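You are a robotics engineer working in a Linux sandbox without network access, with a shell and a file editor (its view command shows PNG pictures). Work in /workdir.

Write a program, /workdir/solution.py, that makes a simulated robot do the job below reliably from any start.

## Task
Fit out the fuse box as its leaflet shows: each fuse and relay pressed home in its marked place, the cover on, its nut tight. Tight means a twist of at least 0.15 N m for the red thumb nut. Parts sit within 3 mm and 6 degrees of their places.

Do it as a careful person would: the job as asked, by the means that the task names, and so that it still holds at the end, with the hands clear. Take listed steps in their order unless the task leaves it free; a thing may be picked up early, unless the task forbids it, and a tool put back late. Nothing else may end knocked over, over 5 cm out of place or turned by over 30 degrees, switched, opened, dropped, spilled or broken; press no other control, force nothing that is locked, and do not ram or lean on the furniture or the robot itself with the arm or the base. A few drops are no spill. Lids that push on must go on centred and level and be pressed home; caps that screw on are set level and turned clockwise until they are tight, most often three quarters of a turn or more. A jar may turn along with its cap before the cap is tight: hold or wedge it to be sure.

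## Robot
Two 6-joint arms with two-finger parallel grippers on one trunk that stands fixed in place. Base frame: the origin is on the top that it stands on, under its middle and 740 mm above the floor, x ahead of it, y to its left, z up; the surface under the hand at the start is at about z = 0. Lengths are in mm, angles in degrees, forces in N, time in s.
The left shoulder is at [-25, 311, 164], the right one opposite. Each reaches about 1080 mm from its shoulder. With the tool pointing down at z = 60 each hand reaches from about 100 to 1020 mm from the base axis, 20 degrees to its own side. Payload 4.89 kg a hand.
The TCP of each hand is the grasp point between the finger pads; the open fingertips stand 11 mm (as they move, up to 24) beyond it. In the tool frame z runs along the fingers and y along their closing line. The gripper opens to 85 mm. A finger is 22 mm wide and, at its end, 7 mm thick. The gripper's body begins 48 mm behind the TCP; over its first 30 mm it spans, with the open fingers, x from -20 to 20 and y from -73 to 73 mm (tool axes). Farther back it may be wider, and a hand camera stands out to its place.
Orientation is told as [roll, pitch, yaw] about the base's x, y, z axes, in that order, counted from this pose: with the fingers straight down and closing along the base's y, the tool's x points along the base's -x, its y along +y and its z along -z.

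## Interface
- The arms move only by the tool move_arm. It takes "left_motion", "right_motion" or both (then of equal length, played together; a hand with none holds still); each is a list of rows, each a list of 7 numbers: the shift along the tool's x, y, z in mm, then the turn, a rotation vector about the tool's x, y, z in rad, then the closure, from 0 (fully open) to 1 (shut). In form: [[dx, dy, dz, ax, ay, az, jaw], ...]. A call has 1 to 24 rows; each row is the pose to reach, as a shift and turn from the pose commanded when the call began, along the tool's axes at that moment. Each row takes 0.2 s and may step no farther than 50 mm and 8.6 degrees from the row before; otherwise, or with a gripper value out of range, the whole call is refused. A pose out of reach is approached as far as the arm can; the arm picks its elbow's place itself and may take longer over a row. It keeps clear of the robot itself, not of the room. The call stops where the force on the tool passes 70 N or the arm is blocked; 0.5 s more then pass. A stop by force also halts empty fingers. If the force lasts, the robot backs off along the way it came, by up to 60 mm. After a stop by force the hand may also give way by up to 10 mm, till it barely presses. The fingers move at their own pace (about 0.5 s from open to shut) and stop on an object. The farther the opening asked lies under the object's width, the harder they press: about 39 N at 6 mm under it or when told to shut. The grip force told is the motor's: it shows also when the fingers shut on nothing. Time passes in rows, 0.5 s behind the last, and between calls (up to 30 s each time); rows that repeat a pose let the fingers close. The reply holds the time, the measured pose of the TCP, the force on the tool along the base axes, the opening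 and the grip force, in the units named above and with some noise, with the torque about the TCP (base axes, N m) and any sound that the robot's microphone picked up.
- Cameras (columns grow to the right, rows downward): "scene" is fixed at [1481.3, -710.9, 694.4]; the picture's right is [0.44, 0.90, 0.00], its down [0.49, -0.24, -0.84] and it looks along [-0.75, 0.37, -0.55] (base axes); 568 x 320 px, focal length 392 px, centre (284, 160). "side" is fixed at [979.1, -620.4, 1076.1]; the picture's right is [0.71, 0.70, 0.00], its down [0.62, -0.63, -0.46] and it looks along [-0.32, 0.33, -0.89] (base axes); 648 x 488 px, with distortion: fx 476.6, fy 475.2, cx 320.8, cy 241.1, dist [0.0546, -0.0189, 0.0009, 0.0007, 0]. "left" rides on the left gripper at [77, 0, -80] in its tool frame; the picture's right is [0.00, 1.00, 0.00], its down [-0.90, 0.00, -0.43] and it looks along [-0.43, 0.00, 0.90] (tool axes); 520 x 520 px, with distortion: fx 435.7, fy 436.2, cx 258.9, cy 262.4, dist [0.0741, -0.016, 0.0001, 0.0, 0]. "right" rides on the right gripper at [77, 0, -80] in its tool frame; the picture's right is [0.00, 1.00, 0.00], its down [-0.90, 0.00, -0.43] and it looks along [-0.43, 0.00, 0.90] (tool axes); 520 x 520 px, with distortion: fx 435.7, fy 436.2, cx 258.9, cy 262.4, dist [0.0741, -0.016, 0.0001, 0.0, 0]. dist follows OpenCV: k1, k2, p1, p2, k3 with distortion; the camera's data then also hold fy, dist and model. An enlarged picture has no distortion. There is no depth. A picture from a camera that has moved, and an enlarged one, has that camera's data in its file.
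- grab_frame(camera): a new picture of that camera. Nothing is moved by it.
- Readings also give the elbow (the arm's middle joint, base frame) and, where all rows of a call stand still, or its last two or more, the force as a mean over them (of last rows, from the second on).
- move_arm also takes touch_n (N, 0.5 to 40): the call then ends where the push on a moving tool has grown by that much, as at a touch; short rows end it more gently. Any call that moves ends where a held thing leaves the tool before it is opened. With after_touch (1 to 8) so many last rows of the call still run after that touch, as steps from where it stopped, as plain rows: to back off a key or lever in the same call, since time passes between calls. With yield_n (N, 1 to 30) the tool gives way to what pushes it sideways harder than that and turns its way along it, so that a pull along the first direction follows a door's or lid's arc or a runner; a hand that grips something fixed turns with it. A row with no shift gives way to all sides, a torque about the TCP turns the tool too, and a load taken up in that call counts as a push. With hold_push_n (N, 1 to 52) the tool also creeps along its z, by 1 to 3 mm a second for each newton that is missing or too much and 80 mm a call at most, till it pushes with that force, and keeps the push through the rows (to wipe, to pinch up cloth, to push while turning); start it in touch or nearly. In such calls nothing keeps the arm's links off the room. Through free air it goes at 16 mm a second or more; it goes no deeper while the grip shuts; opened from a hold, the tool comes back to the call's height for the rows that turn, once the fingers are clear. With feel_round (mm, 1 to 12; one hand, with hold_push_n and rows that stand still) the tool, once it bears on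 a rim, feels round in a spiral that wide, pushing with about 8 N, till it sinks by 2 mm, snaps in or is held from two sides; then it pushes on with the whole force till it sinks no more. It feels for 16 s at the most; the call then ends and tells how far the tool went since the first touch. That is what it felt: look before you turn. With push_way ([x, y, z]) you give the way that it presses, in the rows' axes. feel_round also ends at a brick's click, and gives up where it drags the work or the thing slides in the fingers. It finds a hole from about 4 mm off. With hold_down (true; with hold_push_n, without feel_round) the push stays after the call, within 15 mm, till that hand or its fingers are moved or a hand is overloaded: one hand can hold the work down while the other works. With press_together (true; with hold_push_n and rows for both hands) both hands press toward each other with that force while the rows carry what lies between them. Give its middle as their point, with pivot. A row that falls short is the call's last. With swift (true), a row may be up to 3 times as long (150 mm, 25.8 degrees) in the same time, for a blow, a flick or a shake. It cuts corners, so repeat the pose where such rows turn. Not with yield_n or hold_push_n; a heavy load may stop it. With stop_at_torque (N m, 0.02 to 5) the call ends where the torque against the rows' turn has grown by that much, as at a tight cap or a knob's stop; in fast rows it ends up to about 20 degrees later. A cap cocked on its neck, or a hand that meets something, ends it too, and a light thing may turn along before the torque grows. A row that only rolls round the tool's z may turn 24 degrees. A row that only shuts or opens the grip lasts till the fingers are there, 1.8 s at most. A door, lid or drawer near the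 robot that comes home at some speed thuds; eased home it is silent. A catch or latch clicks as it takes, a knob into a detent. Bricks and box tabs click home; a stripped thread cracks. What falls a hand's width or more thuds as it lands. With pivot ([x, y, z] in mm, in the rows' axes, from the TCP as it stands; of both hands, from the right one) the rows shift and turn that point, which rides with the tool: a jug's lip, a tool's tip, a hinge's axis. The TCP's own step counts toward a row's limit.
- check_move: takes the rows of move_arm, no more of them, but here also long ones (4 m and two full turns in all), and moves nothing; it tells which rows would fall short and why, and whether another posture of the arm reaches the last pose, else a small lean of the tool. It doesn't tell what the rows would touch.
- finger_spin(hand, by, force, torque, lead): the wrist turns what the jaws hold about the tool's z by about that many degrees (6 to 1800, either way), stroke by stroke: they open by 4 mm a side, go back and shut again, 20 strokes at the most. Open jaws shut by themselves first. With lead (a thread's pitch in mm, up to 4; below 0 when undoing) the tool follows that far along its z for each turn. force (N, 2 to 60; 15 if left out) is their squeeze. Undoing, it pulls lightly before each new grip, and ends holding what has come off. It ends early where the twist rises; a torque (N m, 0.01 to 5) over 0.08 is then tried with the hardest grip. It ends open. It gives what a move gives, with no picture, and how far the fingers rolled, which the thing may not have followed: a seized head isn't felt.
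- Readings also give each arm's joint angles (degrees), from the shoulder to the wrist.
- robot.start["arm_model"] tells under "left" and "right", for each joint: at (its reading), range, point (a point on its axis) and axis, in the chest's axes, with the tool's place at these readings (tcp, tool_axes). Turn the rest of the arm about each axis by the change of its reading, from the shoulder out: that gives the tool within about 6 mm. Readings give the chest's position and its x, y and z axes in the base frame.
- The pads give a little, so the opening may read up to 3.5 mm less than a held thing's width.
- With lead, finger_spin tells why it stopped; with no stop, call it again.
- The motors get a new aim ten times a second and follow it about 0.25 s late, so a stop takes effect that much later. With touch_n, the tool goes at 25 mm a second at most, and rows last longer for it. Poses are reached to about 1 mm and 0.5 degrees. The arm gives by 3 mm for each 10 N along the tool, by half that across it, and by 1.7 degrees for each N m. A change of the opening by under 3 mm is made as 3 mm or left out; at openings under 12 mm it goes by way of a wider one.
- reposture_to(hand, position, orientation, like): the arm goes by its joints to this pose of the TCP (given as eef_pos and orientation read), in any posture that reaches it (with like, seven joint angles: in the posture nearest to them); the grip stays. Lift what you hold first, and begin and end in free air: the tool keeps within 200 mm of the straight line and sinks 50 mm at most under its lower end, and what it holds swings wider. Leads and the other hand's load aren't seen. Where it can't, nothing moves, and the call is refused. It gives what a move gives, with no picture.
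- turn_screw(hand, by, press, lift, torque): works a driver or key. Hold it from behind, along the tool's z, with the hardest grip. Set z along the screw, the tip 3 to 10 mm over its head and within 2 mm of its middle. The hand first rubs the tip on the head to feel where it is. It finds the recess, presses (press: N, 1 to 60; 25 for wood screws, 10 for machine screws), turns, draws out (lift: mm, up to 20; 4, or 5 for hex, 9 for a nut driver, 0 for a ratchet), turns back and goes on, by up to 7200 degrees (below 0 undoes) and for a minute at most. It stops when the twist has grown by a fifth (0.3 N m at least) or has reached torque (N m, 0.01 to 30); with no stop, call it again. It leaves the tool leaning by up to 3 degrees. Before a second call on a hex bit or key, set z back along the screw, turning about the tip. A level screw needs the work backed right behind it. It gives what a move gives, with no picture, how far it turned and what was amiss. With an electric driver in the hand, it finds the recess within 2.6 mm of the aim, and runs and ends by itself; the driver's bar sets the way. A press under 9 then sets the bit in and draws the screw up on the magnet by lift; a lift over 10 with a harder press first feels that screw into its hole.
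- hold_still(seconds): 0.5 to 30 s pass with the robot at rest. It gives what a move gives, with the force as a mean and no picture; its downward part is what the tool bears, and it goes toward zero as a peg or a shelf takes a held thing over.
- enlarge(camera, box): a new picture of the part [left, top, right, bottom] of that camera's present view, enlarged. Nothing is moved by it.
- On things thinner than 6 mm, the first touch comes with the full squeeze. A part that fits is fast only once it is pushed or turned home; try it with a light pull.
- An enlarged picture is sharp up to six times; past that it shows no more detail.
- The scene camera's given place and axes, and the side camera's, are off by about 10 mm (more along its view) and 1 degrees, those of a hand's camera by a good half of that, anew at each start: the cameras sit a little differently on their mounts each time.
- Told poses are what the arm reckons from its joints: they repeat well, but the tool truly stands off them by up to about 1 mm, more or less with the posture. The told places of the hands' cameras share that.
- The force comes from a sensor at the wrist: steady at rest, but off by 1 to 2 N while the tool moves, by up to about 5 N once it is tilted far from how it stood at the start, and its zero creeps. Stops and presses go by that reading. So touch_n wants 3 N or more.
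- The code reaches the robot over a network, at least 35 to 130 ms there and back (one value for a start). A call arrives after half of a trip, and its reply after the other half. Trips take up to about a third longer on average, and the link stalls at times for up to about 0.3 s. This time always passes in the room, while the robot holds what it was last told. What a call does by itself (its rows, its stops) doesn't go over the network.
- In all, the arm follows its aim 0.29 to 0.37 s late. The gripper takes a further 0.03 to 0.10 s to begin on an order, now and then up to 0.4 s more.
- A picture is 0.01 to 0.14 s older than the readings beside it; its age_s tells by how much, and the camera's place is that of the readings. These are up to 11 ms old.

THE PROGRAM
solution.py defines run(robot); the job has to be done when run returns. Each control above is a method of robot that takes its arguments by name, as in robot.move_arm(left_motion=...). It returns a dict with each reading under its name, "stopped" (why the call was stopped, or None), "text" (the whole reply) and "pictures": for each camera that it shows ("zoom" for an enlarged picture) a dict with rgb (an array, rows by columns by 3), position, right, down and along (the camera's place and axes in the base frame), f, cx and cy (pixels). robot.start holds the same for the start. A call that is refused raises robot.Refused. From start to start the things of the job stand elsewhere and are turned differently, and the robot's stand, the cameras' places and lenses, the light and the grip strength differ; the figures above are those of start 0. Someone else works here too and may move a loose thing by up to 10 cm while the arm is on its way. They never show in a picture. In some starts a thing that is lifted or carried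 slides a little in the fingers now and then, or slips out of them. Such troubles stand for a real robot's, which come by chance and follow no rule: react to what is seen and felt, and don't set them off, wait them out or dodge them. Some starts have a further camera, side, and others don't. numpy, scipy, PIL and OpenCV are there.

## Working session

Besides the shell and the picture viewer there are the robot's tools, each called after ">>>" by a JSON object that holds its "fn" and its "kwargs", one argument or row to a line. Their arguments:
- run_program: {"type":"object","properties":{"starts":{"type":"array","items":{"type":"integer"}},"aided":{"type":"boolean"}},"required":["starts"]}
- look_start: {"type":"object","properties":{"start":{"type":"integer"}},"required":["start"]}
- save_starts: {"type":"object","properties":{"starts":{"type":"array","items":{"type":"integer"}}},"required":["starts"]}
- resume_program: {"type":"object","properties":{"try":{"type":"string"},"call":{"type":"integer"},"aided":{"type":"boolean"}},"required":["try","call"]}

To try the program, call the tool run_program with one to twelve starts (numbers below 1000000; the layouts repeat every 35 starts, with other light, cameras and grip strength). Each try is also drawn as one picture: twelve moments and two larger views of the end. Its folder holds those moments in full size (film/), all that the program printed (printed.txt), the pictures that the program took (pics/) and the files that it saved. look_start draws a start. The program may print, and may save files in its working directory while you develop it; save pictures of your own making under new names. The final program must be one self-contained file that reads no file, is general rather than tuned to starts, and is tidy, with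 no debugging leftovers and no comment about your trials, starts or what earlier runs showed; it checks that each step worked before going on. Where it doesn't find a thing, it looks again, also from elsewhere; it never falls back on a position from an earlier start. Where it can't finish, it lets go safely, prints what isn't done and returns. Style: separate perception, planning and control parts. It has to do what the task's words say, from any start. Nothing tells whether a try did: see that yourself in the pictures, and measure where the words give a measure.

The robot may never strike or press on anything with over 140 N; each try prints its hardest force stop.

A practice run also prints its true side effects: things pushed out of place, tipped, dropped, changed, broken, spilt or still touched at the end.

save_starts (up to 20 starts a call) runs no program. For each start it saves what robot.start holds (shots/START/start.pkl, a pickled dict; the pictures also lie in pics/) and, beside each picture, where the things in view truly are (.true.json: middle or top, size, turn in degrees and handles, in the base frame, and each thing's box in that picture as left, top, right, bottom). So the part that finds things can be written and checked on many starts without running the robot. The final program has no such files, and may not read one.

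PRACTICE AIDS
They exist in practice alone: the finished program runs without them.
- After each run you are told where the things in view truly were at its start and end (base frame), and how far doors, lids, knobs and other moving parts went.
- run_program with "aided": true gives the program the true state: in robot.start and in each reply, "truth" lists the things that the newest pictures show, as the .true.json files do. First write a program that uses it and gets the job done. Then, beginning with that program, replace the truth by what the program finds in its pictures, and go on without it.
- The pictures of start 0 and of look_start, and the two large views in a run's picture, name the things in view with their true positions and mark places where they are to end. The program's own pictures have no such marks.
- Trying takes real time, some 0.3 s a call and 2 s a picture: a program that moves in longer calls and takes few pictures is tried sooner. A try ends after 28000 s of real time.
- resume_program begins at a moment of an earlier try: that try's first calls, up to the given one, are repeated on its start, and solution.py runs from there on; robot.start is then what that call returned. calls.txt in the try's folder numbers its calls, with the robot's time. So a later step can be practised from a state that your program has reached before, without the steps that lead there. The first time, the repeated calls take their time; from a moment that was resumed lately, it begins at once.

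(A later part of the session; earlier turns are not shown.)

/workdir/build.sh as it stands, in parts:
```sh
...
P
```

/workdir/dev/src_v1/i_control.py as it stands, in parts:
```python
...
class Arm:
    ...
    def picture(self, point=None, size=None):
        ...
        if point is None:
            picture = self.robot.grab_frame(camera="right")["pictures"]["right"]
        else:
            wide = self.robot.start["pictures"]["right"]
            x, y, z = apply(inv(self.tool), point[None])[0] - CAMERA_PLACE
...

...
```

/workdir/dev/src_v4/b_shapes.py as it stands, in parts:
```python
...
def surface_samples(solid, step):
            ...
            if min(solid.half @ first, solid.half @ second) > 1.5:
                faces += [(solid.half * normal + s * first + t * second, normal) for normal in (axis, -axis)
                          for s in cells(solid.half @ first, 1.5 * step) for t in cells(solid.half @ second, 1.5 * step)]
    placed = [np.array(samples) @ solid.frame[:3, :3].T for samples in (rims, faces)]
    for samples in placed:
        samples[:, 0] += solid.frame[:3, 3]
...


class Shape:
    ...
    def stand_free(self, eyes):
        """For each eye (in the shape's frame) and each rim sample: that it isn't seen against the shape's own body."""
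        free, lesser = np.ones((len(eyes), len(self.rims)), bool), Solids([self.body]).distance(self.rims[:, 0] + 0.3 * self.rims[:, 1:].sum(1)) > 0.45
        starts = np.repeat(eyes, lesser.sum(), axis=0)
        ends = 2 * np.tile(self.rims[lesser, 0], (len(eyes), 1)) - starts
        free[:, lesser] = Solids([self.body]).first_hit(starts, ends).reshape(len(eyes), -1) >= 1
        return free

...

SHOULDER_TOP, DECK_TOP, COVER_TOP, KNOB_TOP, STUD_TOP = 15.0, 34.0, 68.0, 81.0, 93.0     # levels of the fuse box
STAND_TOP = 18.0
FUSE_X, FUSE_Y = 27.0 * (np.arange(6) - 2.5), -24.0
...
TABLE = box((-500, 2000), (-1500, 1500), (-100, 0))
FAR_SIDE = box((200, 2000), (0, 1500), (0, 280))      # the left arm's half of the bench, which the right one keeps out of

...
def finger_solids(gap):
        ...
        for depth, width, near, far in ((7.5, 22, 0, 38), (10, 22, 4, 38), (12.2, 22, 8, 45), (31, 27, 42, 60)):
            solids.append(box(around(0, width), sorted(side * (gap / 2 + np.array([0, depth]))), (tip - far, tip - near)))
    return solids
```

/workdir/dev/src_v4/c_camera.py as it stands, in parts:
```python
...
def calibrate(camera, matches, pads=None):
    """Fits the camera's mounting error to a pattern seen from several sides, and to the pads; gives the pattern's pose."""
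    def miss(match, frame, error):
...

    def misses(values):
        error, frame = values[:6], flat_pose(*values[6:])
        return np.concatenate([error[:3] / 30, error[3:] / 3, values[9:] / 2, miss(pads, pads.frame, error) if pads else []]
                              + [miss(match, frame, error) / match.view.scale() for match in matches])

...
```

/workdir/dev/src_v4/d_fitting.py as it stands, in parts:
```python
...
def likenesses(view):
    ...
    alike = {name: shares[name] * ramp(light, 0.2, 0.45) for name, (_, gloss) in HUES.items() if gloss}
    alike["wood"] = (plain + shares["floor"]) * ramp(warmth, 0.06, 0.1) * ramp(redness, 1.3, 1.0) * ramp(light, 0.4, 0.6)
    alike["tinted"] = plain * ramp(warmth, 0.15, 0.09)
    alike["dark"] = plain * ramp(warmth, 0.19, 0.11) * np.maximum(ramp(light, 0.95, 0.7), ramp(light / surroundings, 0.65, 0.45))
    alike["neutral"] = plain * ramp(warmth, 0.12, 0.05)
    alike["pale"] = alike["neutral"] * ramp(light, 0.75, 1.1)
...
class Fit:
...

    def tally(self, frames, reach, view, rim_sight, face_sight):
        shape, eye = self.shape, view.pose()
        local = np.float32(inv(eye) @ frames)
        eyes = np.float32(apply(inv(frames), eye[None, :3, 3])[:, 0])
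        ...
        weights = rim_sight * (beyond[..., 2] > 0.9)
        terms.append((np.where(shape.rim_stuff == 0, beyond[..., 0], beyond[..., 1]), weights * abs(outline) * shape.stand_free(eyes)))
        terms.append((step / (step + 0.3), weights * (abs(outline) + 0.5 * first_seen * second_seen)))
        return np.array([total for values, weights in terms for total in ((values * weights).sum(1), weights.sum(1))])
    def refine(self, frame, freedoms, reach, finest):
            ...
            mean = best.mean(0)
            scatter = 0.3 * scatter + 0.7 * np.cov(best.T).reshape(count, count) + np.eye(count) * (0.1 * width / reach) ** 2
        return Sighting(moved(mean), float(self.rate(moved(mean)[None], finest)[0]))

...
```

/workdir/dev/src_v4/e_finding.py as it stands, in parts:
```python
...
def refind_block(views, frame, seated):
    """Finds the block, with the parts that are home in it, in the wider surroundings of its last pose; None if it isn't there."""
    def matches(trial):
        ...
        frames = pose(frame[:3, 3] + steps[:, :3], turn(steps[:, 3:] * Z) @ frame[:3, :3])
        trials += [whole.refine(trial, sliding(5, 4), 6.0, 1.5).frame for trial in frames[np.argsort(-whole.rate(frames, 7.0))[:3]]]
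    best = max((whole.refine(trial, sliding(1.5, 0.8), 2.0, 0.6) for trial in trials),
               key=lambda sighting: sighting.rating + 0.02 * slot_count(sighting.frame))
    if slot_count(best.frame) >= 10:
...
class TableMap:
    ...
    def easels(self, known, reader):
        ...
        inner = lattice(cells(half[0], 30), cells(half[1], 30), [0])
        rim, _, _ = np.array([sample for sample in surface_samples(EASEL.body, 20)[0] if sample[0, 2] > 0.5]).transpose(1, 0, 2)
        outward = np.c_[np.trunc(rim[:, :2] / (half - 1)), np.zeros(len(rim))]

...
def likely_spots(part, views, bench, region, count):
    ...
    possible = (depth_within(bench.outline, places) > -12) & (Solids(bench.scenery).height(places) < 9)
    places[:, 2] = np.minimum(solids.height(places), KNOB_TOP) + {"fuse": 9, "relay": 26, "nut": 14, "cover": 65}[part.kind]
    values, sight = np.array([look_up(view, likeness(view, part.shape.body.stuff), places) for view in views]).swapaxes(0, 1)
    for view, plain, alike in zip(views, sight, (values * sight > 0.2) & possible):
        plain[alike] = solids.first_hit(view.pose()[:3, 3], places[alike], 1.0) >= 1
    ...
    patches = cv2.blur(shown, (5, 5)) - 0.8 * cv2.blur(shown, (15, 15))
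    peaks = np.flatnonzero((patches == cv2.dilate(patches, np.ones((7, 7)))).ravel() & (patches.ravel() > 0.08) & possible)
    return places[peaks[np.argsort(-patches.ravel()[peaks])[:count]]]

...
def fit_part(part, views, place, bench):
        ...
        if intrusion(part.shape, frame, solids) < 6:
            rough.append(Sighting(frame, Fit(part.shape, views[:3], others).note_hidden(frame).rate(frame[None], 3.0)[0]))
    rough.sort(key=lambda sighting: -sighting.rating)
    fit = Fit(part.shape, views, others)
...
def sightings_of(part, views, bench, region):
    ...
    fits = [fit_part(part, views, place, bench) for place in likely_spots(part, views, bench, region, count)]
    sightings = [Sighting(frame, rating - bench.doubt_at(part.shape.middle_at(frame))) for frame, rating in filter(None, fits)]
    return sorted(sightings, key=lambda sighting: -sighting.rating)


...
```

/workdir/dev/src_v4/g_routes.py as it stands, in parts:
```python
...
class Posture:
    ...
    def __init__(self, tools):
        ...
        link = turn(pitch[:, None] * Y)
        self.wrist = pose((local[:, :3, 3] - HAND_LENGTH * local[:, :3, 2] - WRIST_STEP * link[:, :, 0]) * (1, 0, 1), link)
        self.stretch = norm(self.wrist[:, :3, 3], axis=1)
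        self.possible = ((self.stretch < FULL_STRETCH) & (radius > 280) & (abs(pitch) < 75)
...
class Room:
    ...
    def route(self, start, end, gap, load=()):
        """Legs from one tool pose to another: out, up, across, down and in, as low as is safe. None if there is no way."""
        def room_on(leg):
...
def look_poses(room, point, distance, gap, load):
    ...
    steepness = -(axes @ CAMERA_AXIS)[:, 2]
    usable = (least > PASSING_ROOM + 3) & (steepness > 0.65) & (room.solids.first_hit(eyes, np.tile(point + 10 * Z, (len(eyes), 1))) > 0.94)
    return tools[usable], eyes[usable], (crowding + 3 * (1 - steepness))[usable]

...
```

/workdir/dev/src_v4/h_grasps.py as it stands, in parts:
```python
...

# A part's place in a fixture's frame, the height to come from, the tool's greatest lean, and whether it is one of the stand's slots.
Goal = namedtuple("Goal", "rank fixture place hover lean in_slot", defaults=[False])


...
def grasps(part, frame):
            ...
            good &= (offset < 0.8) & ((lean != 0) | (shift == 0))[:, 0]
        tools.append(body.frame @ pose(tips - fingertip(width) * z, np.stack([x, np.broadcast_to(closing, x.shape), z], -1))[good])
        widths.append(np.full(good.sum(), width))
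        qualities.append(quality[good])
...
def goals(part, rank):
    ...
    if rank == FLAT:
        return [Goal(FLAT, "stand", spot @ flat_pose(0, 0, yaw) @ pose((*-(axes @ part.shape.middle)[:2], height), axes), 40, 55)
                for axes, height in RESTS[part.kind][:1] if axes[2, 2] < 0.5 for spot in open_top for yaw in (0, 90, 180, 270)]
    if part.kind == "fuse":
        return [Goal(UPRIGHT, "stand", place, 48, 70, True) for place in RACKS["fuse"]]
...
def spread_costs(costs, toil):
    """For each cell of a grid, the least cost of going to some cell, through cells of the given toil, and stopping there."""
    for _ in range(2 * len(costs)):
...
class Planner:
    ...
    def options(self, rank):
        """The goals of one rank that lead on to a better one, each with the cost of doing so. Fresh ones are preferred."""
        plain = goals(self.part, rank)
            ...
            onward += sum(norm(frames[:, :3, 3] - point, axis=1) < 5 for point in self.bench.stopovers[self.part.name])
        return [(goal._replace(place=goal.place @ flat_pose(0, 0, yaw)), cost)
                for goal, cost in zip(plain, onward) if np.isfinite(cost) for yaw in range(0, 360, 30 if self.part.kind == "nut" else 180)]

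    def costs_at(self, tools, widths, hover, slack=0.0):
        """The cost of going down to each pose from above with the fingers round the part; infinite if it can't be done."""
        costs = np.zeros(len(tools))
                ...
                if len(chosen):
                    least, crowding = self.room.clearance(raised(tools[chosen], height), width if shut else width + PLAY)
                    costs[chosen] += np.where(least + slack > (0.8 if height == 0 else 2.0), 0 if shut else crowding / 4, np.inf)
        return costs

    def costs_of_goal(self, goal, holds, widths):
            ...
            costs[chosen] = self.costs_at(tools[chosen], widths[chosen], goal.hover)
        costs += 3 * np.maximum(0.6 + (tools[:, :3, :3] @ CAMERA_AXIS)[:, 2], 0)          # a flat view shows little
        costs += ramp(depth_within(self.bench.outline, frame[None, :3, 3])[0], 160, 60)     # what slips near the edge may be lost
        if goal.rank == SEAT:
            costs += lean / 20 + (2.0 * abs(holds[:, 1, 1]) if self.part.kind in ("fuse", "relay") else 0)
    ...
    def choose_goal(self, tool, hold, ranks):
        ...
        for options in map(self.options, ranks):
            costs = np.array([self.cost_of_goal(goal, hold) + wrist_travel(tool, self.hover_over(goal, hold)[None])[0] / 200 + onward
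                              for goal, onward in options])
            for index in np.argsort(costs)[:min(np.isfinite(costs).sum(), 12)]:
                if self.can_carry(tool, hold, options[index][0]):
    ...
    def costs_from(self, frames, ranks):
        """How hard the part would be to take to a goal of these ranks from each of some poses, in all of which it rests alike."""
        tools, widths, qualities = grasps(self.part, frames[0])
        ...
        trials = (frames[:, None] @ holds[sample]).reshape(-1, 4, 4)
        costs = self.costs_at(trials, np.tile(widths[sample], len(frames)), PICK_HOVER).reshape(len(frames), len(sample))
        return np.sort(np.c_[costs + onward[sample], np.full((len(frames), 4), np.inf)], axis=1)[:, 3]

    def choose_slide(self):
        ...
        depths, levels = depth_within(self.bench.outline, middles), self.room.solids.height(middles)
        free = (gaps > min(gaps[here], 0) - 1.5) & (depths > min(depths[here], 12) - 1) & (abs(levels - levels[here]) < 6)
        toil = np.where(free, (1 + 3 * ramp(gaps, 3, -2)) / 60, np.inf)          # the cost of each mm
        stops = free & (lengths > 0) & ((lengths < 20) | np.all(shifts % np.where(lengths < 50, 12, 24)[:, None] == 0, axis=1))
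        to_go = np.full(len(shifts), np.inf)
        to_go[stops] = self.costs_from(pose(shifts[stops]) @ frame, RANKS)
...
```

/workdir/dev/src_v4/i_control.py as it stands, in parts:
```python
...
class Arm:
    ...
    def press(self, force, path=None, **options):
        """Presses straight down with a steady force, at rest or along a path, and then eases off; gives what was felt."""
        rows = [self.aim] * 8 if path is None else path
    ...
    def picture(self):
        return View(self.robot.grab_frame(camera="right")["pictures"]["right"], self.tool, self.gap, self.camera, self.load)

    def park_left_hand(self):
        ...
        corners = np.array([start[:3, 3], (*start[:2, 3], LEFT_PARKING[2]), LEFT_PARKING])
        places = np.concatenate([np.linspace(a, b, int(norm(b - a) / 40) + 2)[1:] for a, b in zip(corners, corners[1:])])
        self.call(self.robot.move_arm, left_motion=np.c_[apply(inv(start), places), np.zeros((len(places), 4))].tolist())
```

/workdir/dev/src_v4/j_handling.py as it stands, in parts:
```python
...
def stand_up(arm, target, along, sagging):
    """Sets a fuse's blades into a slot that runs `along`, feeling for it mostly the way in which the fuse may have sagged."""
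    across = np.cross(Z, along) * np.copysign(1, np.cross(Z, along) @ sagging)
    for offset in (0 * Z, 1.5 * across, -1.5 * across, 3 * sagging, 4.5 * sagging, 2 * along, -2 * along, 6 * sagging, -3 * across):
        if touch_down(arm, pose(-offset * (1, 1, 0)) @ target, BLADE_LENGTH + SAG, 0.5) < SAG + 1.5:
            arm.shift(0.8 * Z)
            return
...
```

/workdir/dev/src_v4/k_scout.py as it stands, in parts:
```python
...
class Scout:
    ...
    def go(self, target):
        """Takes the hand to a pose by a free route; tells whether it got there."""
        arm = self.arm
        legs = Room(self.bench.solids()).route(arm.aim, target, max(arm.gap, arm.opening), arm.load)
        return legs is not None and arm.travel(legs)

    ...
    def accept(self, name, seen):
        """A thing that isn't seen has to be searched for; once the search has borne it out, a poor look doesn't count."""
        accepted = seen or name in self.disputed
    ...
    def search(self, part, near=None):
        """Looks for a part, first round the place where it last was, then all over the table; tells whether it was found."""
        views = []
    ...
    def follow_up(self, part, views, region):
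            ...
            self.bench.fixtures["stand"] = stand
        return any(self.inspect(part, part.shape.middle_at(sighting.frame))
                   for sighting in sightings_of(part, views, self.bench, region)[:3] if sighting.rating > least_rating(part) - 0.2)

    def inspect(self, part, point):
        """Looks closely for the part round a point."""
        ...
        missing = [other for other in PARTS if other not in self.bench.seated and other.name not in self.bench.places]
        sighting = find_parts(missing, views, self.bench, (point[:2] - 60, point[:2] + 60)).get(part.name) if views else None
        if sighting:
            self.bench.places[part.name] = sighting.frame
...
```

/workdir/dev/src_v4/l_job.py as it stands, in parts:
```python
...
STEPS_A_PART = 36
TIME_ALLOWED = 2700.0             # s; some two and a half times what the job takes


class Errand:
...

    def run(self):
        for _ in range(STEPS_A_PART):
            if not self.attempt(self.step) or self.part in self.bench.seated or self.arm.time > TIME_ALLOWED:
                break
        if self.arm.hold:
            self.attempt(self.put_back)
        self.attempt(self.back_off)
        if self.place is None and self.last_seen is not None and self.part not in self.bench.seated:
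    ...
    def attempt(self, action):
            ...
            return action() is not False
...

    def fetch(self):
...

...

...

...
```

```bash
cd /workdir && cat > dev/tidy.py <<'P'
exec(open('dev/ed.py').read())
sub('src/b_shapes.py',
'''                faces += [(solid.half * normal + s * first + t * second, normal) for normal in (axis, -axis)
                          for s in cells(solid.half @ first, 1.5 * step) for t in cells(solid.half @ second, 1.5 * step)]
''','''                faces += [(solid.half * normal + s * first + t * second, normal) for normal in (axis, -axis)
                          for s in cells(solid.half @ first, 1.5 * step)
                          for t in cells(solid.half @ second, 1.5 * step)]
''',
'''        free, lesser = np.ones((len(eyes), len(self.rims)), bool), Solids([self.body]).distance(self.rims[:, 0] + 0.3 * self.rims[:, 1:].sum(1)) > 0.45
''','''        body, free = Solids([self.body]), np.ones((len(eyes), len(self.rims)), bool)
        lesser = body.distance(self.rims[:, 0] + 0.3 * self.rims[:, 1:].sum(1)) > 0.45
''',
'''Solids([self.body]).first_hit(starts, ends)''','''body.first_hit(starts, ends)''',
'''SHOULDER_TOP, DECK_TOP, COVER_TOP, KNOB_TOP, STUD_TOP = 15.0, 34.0, 68.0, 81.0, 93.0     # levels of the fuse box
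''','''SHOULDER_TOP, DECK_TOP, COVER_TOP, KNOB_TOP, STUD_TOP = 15.0, 34.0, 68.0, 81.0, 93.0     # levels of the fuse box
''',
'''FAR_SIDE = box((200, 2000), (0, 1500), (0, 280))      # the left arm's half of the bench, which the right one keeps out of''',
'''FAR_SIDE = box((200, 2000), (0, 1500), (0, 280))      # the left arm's half of the bench, to be kept out of''',
'''            solids.append(box(around(0, width), sorted(side * (gap / 2 + np.array([0, depth]))), (tip - far, tip - near)))
''','''            across = sorted(side * (gap / 2 + np.array([0, depth])))
            solids.append(box(around(0, width), across, (tip - far, tip - near)))
''')
sub('src/c_camera.py',
'''    """Fits the camera's mounting error to a pattern seen from several sides, and to the pads; gives the pattern's pose."""''',
'''    """Fits the camera's mounting error to a pattern seen from several sides, and to the pads; gives its pose."""''',
'''        return np.concatenate([error[:3] / 30, error[3:] / 3, values[9:] / 2, miss(pads, pads.frame, error) if pads else []]
''','''        return np.concatenate([error[:3] / 30, error[3:] / 3, values[9:] / 2]
                              + ([miss(pads, pads.frame, error)] if pads else [])
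''')
sub('src/d_fitting.py',
'''    alike["wood"] = (plain + shares["floor"]) * ramp(warmth, 0.06, 0.1) * ramp(redness, 1.3, 1.0) * ramp(light, 0.4, 0.6)
''','''    alike["wood"] = ((plain + shares["floor"]) * ramp(warmth, 0.06, 0.1)
                     * ramp(redness, 1.3, 1.0) * ramp(light, 0.4, 0.6))
''',
'''    alike["dark"] = plain * ramp(warmth, 0.19, 0.11) * np.maximum(ramp(light, 0.95, 0.7), ramp(light / surroundings, 0.65, 0.45))
''','''    alike["dark"] = (plain * ramp(warmth, 0.19, 0.11)
                     * np.maximum(ramp(light, 0.95, 0.7), ramp(light / surroundings, 0.65, 0.45)))
''',
'''    def tally(self, frames, reach, view, rim_sight, face_sight):
''','''    def tally(self, frames, reach, view, rim_sight, face_sight):
        """One picture's weighted sums, and their weights, for each term of the rating."""
''',
'''        terms.append((np.where(shape.rim_stuff == 0, beyond[..., 0], beyond[..., 1]), weights * abs(outline) * shape.stand_free(eyes)))
''','''        overflow = np.where(shape.rim_stuff == 0, beyond[..., 0], beyond[..., 1])
        terms.append((overflow, weights * abs(outline) * shape.stand_free(eyes)))
''',
'''            scatter = 0.3 * scatter + 0.7 * np.cov(best.T).reshape(count, count) + np.eye(count) * (0.1 * width / reach) ** 2
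''','''            scatter = (0.3 * scatter + 0.7 * np.cov(best.T).reshape(count, count)
                       + np.eye(count) * (0.1 * width / reach) ** 2)
''')
sub('src/e_finding.py',
'''    """Finds the block, with the parts that are home in it, in the wider surroundings of its last pose; None if it isn't there."""''',
'''    """Finds the block, with the parts that are home in it, round about its last pose; None if it isn't there."""''',
'''        trials += [whole.refine(trial, sliding(5, 4), 6.0, 1.5).frame for trial in frames[np.argsort(-whole.rate(frames, 7.0))[:3]]]
''','''        trials += [whole.refine(trial, sliding(5, 4), 6.0, 1.5).frame
                   for trial in frames[np.argsort(-whole.rate(frames, 7.0))[:3]]]
''',
'''        rim, _, _ = np.array([sample for sample in surface_samples(EASEL.body, 20)[0] if sample[0, 2] > 0.5]).transpose(1, 0, 2)
''','''        rim = np.array([point for point, _, _ in surface_samples(EASEL.body, 20)[0] if point[2] > 0.5])
''',
'''    places[:, 2] = np.minimum(solids.height(places), KNOB_TOP) + {"fuse": 9, "relay": 26, "nut": 14, "cover": 65}[part.kind]
    values, sight = np.array([look_up(view, likeness(view, part.shape.body.stuff), places) for view in views]).swapaxes(0, 1)
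''','''    top = {"fuse": 9, "relay": 26, "nut": 14, "cover": 65}[part.kind]
    places[:, 2] = np.minimum(solids.height(places), KNOB_TOP) + top
    looks = [look_up(view, likeness(view, part.shape.body.stuff), places) for view in views]
    values, sight = np.array(looks).swapaxes(0, 1)
''',
'''    peaks = np.flatnonzero((patches == cv2.dilate(patches, np.ones((7, 7)))).ravel() & (patches.ravel() > 0.08) & possible)
''','''    peaks = np.flatnonzero(((patches == cv2.dilate(patches, np.ones((7, 7)))) & (patches > 0.08)).ravel() & possible)
''',
'''            rough.append(Sighting(frame, Fit(part.shape, views[:3], others).note_hidden(frame).rate(frame[None], 3.0)[0]))
''','''            in_sight = Fit(part.shape, views[:3], others).note_hidden(frame)
            rough.append(Sighting(frame, in_sight.rate(frame[None], 3.0)[0]))
''',
'''    sightings = [Sighting(frame, rating - bench.doubt_at(part.shape.middle_at(frame))) for frame, rating in filter(None, fits)]
''','''    sightings = [Sighting(frame, rating - bench.doubt_at(part.shape.middle_at(frame)))
                 for frame, rating in filter(None, fits)]
''')
sub('src/g_routes.py',
'''        self.wrist = pose((local[:, :3, 3] - HAND_LENGTH * local[:, :3, 2] - WRIST_STEP * link[:, :, 0]) * (1, 0, 1), link)
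''','''        joint = local[:, :3, 3] - HAND_LENGTH * local[:, :3, 2] - WRIST_STEP * link[:, :, 0]
        self.wrist = pose(joint * (1, 0, 1), link)
''',
'''        """Legs from one tool pose to another: out, up, across, down and in, as low as is safe. None if there is no way."""''',
'''        """Legs between two tool poses: out, up, across, down and in, as low as is safe. None if there is no way."""''',
'''    usable = (least > PASSING_ROOM + 3) & (steepness > 0.65) & (room.solids.first_hit(eyes, np.tile(point + 10 * Z, (len(eyes), 1))) > 0.94)
''','''    in_sight = room.solids.first_hit(eyes, np.tile(point + 10 * Z, (len(eyes), 1))) > 0.94
    usable = (least > PASSING_ROOM + 3) & (steepness > 0.65) & in_sight
''')
sub('src/h_grasps.py',
'''# A part's place in a fixture's frame, the height to come from, the tool's greatest lean, and whether it is one of the stand's slots.
''','''# A part's place in a fixture's frame, the height to come from, the tool's greatest lean,
# and whether the place is one of the stand's slots.
''',
'''        tools.append(body.frame @ pose(tips - fingertip(width) * z, np.stack([x, np.broadcast_to(closing, x.shape), z], -1))[good])
''','''        axes = np.stack([x, np.broadcast_to(closing, x.shape), z], -1)
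        tools.append(body.frame @ pose(tips - fingertip(width) * z, axes)[good])
''',
'''        return [Goal(FLAT, "stand", spot @ flat_pose(0, 0, yaw) @ pose((*-(axes @ part.shape.middle)[:2], height), axes), 40, 55)
                for axes, height in RESTS[part.kind][:1] if axes[2, 2] < 0.5 for spot in open_top for yaw in (0, 90, 180, 270)]
''','''        axes, height = RESTS[part.kind][0]
        rest = pose((*-(axes @ part.shape.middle)[:2], height), axes)
        return [Goal(FLAT, "stand", spot @ flat_pose(0, 0, yaw) @ rest, 40, 55)
                for spot in open_top for yaw in (0, 90, 180, 270) if axes[2, 2] < 0.5]
''',
'''    """For each cell of a grid, the least cost of going to some cell, through cells of the given toil, and stopping there."""''',
'''    """For each cell of a grid, the least cost of going through cells of the given toil and stopping somewhere."""''',
'''        """The goals of one rank that lead on to a better one, each with the cost of doing so. Fresh ones are preferred."""''',
'''        """The goals of one rank that lead on to a better one, each with the cost of doing so. Used ones cost more."""''',
'''        return [(goal._replace(place=goal.place @ flat_pose(0, 0, yaw)), cost)
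                for goal, cost in zip(plain, onward) if np.isfinite(cost) for yaw in range(0, 360, 30 if self.part.kind == "nut" else 180)]
''','''        yaws = range(0, 360, 30 if self.part.kind == "nut" else 180)
        return [(goal._replace(place=goal.place @ flat_pose(0, 0, yaw)), cost)
                for goal, cost in zip(plain, onward) if np.isfinite(cost) for yaw in yaws]
''',
'''        """The cost of going down to each pose from above with the fingers round the part; infinite if it can't be done."""''',
'''        """The cost of coming down to each pose with the fingers round the part; infinite if it can't be done."""''',
'''                    least, crowding = self.room.clearance(raised(tools[chosen], height), width if shut else width + PLAY)
                    costs[chosen] += np.where(least + slack > (0.8 if height == 0 else 2.0), 0 if shut else crowding / 4, np.inf)
''','''                    gap, needed = width if shut else width + PLAY, 0.8 if height == 0 else 2.0
                    least, crowding = self.room.clearance(raised(tools[chosen], height), gap)
                    costs[chosen] += np.where(least + slack > needed, 0 if shut else crowding / 4, np.inf)
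''',
'''        costs += 3 * np.maximum(0.6 + (tools[:, :3, :3] @ CAMERA_AXIS)[:, 2], 0)          # a flat view shows little
        costs += ramp(depth_within(self.bench.outline, frame[None, :3, 3])[0], 160, 60)     # what slips near the edge may be lost
''','''        # A flat view of the goal shows little, and what slips near the table's edge may be lost.
        costs += 3 * np.maximum(0.6 + (tools[:, :3, :3] @ CAMERA_AXIS)[:, 2], 0)
        costs += ramp(depth_within(self.bench.outline, frame[None, :3, 3])[0], 160, 60)
''',
'''            costs = np.array([self.cost_of_goal(goal, hold) + wrist_travel(tool, self.hover_over(goal, hold)[None])[0] / 200 + onward
''','''            costs = np.array([self.cost_of_goal(goal, hold)
                              + wrist_travel(tool, self.hover_over(goal, hold)[None])[0] / 200 + onward
''',
'''        """How hard the part would be to take to a goal of these ranks from each of some poses, in all of which it rests alike."""''',
'''        """How hard the part would be to take to a goal of these ranks from each of some like resting poses."""''',
'''        costs = self.costs_at(trials, np.tile(widths[sample], len(frames)), PICK_HOVER).reshape(len(frames), len(sample))
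''','''        costs = self.costs_at(trials, np.tile(widths[sample], len(frames)), PICK_HOVER)
        costs = costs.reshape(len(frames), len(sample))
''',
'''        free = (gaps > min(gaps[here], 0) - 1.5) & (depths > min(depths[here], 12) - 1) & (abs(levels - levels[here]) < 6)
''','''        free = ((gaps > min(gaps[here], 0) - 1.5) & (depths > min(depths[here], 12) - 1)
                & (abs(levels - levels[here]) < 6))
''',
'''        stops = free & (lengths > 0) & ((lengths < 20) | np.all(shifts % np.where(lengths < 50, 12, 24)[:, None] == 0, axis=1))
''','''        sampled = (lengths < 20) | np.all(shifts % np.where(lengths < 50, 12, 24)[:, None] == 0, axis=1)
        stops = free & (lengths > 0) & sampled
''')
sub('src/i_control.py',
'''        """Presses straight down with a steady force, at rest or along a path, and then eases off; gives what was felt."""''',
'''        """Presses straight down with a steady force, at rest or along a path, and eases off; gives what was felt."""''',
'''        return View(self.robot.grab_frame(camera="right")["pictures"]["right"], self.tool, self.gap, self.camera, self.load)
''','''        picture = self.robot.grab_frame(camera="right")["pictures"]["right"]
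        return View(picture, self.tool, self.gap, self.camera, self.load)
''',
'''        places = np.concatenate([np.linspace(a, b, int(norm(b - a) / 40) + 2)[1:] for a, b in zip(corners, corners[1:])])
        self.call(self.robot.move_arm, left_motion=np.c_[apply(inv(start), places), np.zeros((len(places), 4))].tolist())
''','''        legs = [np.linspace(a, b, int(norm(b - a) / 40) + 2)[1:] for a, b in zip(corners, corners[1:])]
        shifts = apply(inv(start), np.concatenate(legs))
        self.call(self.robot.move_arm, left_motion=np.c_[shifts, np.zeros((len(shifts), 4))].tolist())
''')
sub('src/j_handling.py',
'''    """Sets a fuse's blades into a slot that runs `along`, feeling for it mostly the way in which the fuse may have sagged."""''',
'''    """Sets a fuse's blades into a slot that runs `along`, feeling for it mostly the way the fuse may have sagged."""''',
'''    for offset in (0 * Z, 1.5 * across, -1.5 * across, 3 * sagging, 4.5 * sagging, 2 * along, -2 * along, 6 * sagging, -3 * across):
''','''    for offset in (0 * Z, 1.5 * across, -1.5 * across, 3 * sagging, 4.5 * sagging,
                   2 * along, -2 * along, 6 * sagging, -3 * across):
''')
sub('src/k_scout.py',
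'''        """A thing that isn't seen has to be searched for; once the search has borne it out, a poor look doesn't count."""''',
'''        """A thing that isn't seen has to be searched for; once a search bears it out, a poor look doesn't count."""''',
'''        """Looks for a part, first round the place where it last was, then all over the table; tells whether it was found."""''',
'''        """Looks for a part, first round where it last was, then all over the table; tells whether it was found."""''',
'''        return any(self.inspect(part, part.shape.middle_at(sighting.frame))
                   for sighting in sightings_of(part, views, self.bench, region)[:3] if sighting.rating > least_rating(part) - 0.2)
''','''        return any(self.inspect(part, part.shape.middle_at(sighting.frame))
                   for sighting in sightings_of(part, views, self.bench, region)[:3]
                   if sighting.rating > least_rating(part) - 0.2)
''',
'''        sighting = find_parts(missing, views, self.bench, (point[:2] - 60, point[:2] + 60)).get(part.name) if views else None
''','''        region = point[:2] - 60, point[:2] + 60
        sighting = find_parts(missing, views, self.bench, region).get(part.name) if views else None
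''')
sub('src/l_job.py',
'''TIME_ALLOWED = 2700.0             # s; some two and a half times what the job takes
''','''TIME_ALLOWED = 2700.0             # s, after which no further step is begun
MISHAPS = (Setback, ValueError)   # the latter where a picture or a pose leaves nothing to work on
''',
'''    def run(self):
        for _ in range(STEPS_A_PART):''','''    def run(self):
        """Takes step after step until the part is home or has to be given up; ends with the hand empty and raised."""
        for _ in range(STEPS_A_PART):''',
'''        if self.arm.hold:
            self.attempt(self.put_back)
''','''        for action in (self.put_back, self.put_down):
            if self.arm.hold:
                self.attempt(action)
''',
'''        except (Setback, ValueError) as setback:      # the latter where a picture or a pose leaves nothing to work on
''','''        except MISHAPS as setback:
''',
'''    def fetch(self):
''','''    def fetch(self):
        """Takes the part up. One that can't be gripped where it is, or keeps being missed, is slid aside instead."""
''',
'''        arm = self.arm
        self.scout.go(raised(self.picked_at, PICK_HOVER))
        self.clear_height''','''        self.scout.go(raised(self.picked_at, PICK_HOVER))
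        self.put_down()

    def put_down(self):
        """Lets the part down gently on whatever is under the hand."""
        arm = self.arm
        self.clear_height''',
'''        """A relay looks the same after a quarter turn but its blades don't, so one that won't go in is next tried that way."""''',
'''        """A relay looks the same after a quarter turn but its blades don't, so one that won't go in is next turned."""''',
'''        try:
            self.arm.park_left_hand()
            self.scout.survey()
            self.assemble()
            self.withdraw()
        except Setback as setback:
            print(f"The job was broken off: {setback}.")
''','''        """Does as much as can be done, takes the hand clear, and says what is left."""
        for stage in (self.work, self.withdraw):
            try:
                stage()
            except MISHAPS as setback:
                print(f"Broken off: {setback}.")
''',
'''    def assemble(self):
        """The plugs and then the cover are each looked over, and put right, before the next step hides them."""
''','''    def work(self):
        """The plugs and then the cover are each looked over, and put right, before the next step hides them."""
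        self.arm.park_left_hand()
        self.scout.survey()
''')
P
python3 dev/tidy.py && awk 'length>120{print FILENAME":"FNR": "length}' src/*.py; grep -n "assemble\|withdraw\|survey\|Job" dev/wrap.py | cut -c1-200; ./build.sh /tmp/s.py && python3 -c "
import sys; sys.path.insert(0,'/tmp'); import s; print('ok')"; cat dev/r16.py | head -30; cat dev/r18.py | head -30
```

```text
66:hook(Scout,'survey',lambda r,t,s:(ev('survey'),say('survey %.0fs cam'%t,s.arm.camera.error,fx('block'),fx('stand'),'scenery',[(o.frame[:2,3].round(),round(float(yaw_of(o.frame))),o.half[:2].round()
81:    spy=Spy(robot); JOB[0]=Job(spy)
82:    if ONLY: JOB[0].assemble=lambda:[(JOB[0].fit([PN[n]]),n=='cover' and (JOB[0].scout.review([LID]),JOB[0].fit([LID]))) for n in ONLY if n!='thumb nut' or LID in JOB[0].bench.seated]
ok
exec(open('/workdir/dev/lb.py').read())
ims=[]
for a in sys.argv[1:]:
    run,e=a.split(':'); log,E=load(run); ev=E[int(e)]; p=PN[ev['part']]; v=view_of(log,ev['pic'],camera_of(ev)); c=p.shape.middle_at(ev['frame'])
    print(a,ev['rating'],v.camera.white)
    ims+=[draw(v,[],c,90,400),draw(v,[(p.shape.at(ev['frame']),(255,255,0)),(p.shape.at(ev['result']),(0,255,0))],c,90,400),draw(v,[],c,90,400,grey(likeness(v,p.shape.body.stuff))),draw(v,[],c,90,400,grey(balanced(v).mean(-1)/1.5))]
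save(ims,4)
exec(open('/workdir/dev/lb.py').read())
def nine(run):
    import glob
    d=glob.glob('/workdir/runs/%s*/'%run)[0]
    if os.path.exists(d+'pics.pkl'):
        g=open(d+'pics.pkl','rb'); return [pickle.load(g) for _ in range(9)]
    return load(run)[0][:9]
if __name__=='__main__':
  log=nine(sys.argv[1]); cam=Camera(); V=[view_of(log,i,cam) for i in range(9)]
  b=find_block(V,cam); s=find_stand(V); print(cam.white)
  B=Bench(); B.fixtures=dict(block=b,stand=s); M=TableMap(V,WORK_AREA)
  Es=M.easels(B.solids()[1:],SHOULDER); print([(e[:2,3],yaw_of(e)) for e in Es])
  ims=[draw(v,[(EASEL.at(e)[:1],(255,0,0)) for e in Es],out=360) for v in V]
  m=np.dstack([M.bare.reshape(M.size),M.paper.reshape(M.size),(M.sight.sum(0)>0).reshape(M.size)])[::-1,::-1]
  ims+=[cv2.resize(np.uint8(m)*255,(360,360),interpolation=0)]+[draw(V[i],[],out=360,base=grey(likeness(V[i],'wood'))) for i in (1,2)]
  save(ims,4)
```

```bash
cd /workdir && python3 - <<'P'
import glob
open('/tmp/old.py','w').write('\n\n'.join(open(f).read().strip('\n')+'\n' for f in sorted(glob.glob('dev/src_v4/*.py'))))
P
cat > dev/equiv.py <<'P'
import os,sys,pickle,glob,hashlib
os.environ['OMP_NUM_THREADS']='1';os.environ['OPENBLAS_NUM_THREADS']='1'
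exec(open(sys.argv[1]).read())
def h(*a): return hashlib.md5(b''.join(np.round(np.asarray(x,float),5).tobytes() for x in a)).hexdigest()[:8]
for run in ('028_start62',):
    g=open(glob.glob('/workdir/runs/%s/pics.pkl'%run)[0],'rb'); log=[pickle.load(g) for _ in range(9)]
    cam=Camera(); V=[View(l['pic'],l['tool'],l['gap'],cam) for l in log]
    b=find_block(V,cam); s=find_stand(V); B=Bench(); B.fixtures=dict(block=b,stand=s); M=TableMap(V,WORK_AREA); B.outline=M.outline()
    E=M.easels(B.solids()[1:],SHOULDER); B.scenery=[o for e in E for o in EASEL.at(e)]+[FAR_SIDE]
    F=find_parts(PARTS,V,B,WORK_AREA); B.places={n:x.frame for n,x in F.items()}
    print(h(b,s,cam.error),h(*E),h(*B.places.values()),len(F))
    tool=tool_pose((650,-420,330),(0,0,0))
    for p in PARTS:
        P=Planner(B,p); hold=P.choose_grasp(tool,RANKS); sl=P.choose_slide() if p.name in('red fuse','grey relay') else None
        goal=hold and P.choose_goal(raised(B.places[p.name]@hold.tool,60),hold,RANKS)
        print(p.name,hold and h(hold.tool),goal and h(goal.place),sl and h(*sl),h([0],*[x.place for r in RANKS for x in goals(p,r)]))
    print(h(*look_poses(Room(B.solids()),b[:3,3]+34*Z,280,85,[])),h(refind_block(V,b,[])))
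P
(python3 dev/equiv.py /tmp/old.py > /tmp/o.txt 2>&1 &  python3 dev/equiv.py /tmp/s.py > /tmp/n.txt 2>&1; wait); cat /tmp/n.txt; diff /tmp/o.txt /tmp/n.txt && echo SAME
```

```text
30d5bc3f ce35e270 6f25c909 9
yellow fuse 48269cf9 a3a2a012 None c79d7182
green fuse ab02688c a3a2a012 None 5470d9a2
Traceback (most recent call last):
  File "/workdir/dev/equiv.py", line 14, in <module>
    P=Planner(B,p); hold=P.choose_grasp(tool,RANKS); sl=P.choose_slide() if p.name in('red fuse','grey relay') else None
                         ~~~~~~~~~~~~~~^^^^^^^^^^^^
  File "<string>", line 1408, in choose_grasp
KeyError: 'orange fuse'
8c8
<   File "<string>", line 1385, in choose_grasp
---
>   File "<string>", line 1408, in choose_grasp
```

```bash
cd /workdir && sed -i 's/    for p in PARTS:/    for p in [p for p in PARTS if p.name in F]:/' dev/equiv.py && (python3 dev/equiv.py /tmp/old.py > /tmp/o.txt 2>&1 &  python3 dev/equiv.py /tmp/s.py > /tmp/n.txt 2>&1; wait); cat /tmp/n.txt; diff /tmp/o.txt /tmp/n.txt && echo SAME; ./build.sh solution.py; grep -n -i "truth\|open(\|pickle\|start [0-9]\|print(" solution.py; tail -52 solution.py; pkill -f mem.log
```

```text
30d5bc3f ce35e270 6f25c909 9
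yellow fuse 48269cf9 a3a2a012 None c79d7182
green fuse ab02688c a3a2a012 None 5470d9a2
red fuse None None 50f9fe49 9a85bf96
blue fuse b5844284 a3a2a012 None 1600db67
white fuse ab02688c a3a2a012 None 790c4afc
black relay e69cb1cf 138319ee None e8dc4a51
grey relay 0f29f7df 138319ee 0625d95a 1b53fa50
cover 4f0efe5d a8ad175e None db1c0627
thumb nut 561a9d5c 851bdb67 None be3e79e9
a84c5b0b b44cdf33
SAME
2185:                print(f"Broken off: {setback}.")
2188:                print(f"Not done: the {part.name} ({self.troubles.get(part.name, 'its turn never came')}).")
            self.turned += arm.spin(-self.turned - 120, 2 * NUT_TORQUE)[0]
            arm.let_go()
            raise Setback("it binds on the thread")
        self.note_home()


class Job:
    """The leaflet's steps, in their order."""

    def __init__(self, robot):
        self.arm, self.bench = Arm(robot), Bench()
        self.scout = Scout(self.arm, self.bench)
        self.troubles = {}            # what last stood in the way, by the part's name

    def run(self):
        """Does as much as can be done, takes the hand clear, and says what is left."""
        for stage in (self.work, self.withdraw):
            try:
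                stage()
            except MISHAPS as setback:
                print(f"Broken off: {setback}.")
        for part in PARTS:
            if part not in self.bench.seated:
                print(f"Not done: the {part.name} ({self.troubles.get(part.name, 'its turn never came')}).")

    def work(self):
        """The plugs and then the cover are each looked over, and put right, before the next step hides them."""
        self.arm.park_left_hand()
        self.scout.survey()
        for parts in (FUSES + RELAYS, [LID]):
            self.fit(parts)
            self.scout.review(parts)
            if not self.fit(parts):
                return
        self.fit([THUMB_NUT])

    def fit(self, parts):
        """Brings home those of the parts that aren't; tells whether all are."""
        for part in parts:
            if part not in self.bench.seated and self.arm.time < TIME_ALLOWED:
                errand = Errand(part, self.scout)
                errand.run()
                self.troubles[part.name] = errand.trouble
        return all(part in self.bench.seated for part in parts)

    def withdraw(self):
        if not self.scout.go(tool_pose((650, -420, LOOKOUT_HEIGHT), (0, 0, 0))):
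            self.arm.rise_to(LOOKOUT_HEIGHT)


def run(robot):
    Job(robot).run()
```

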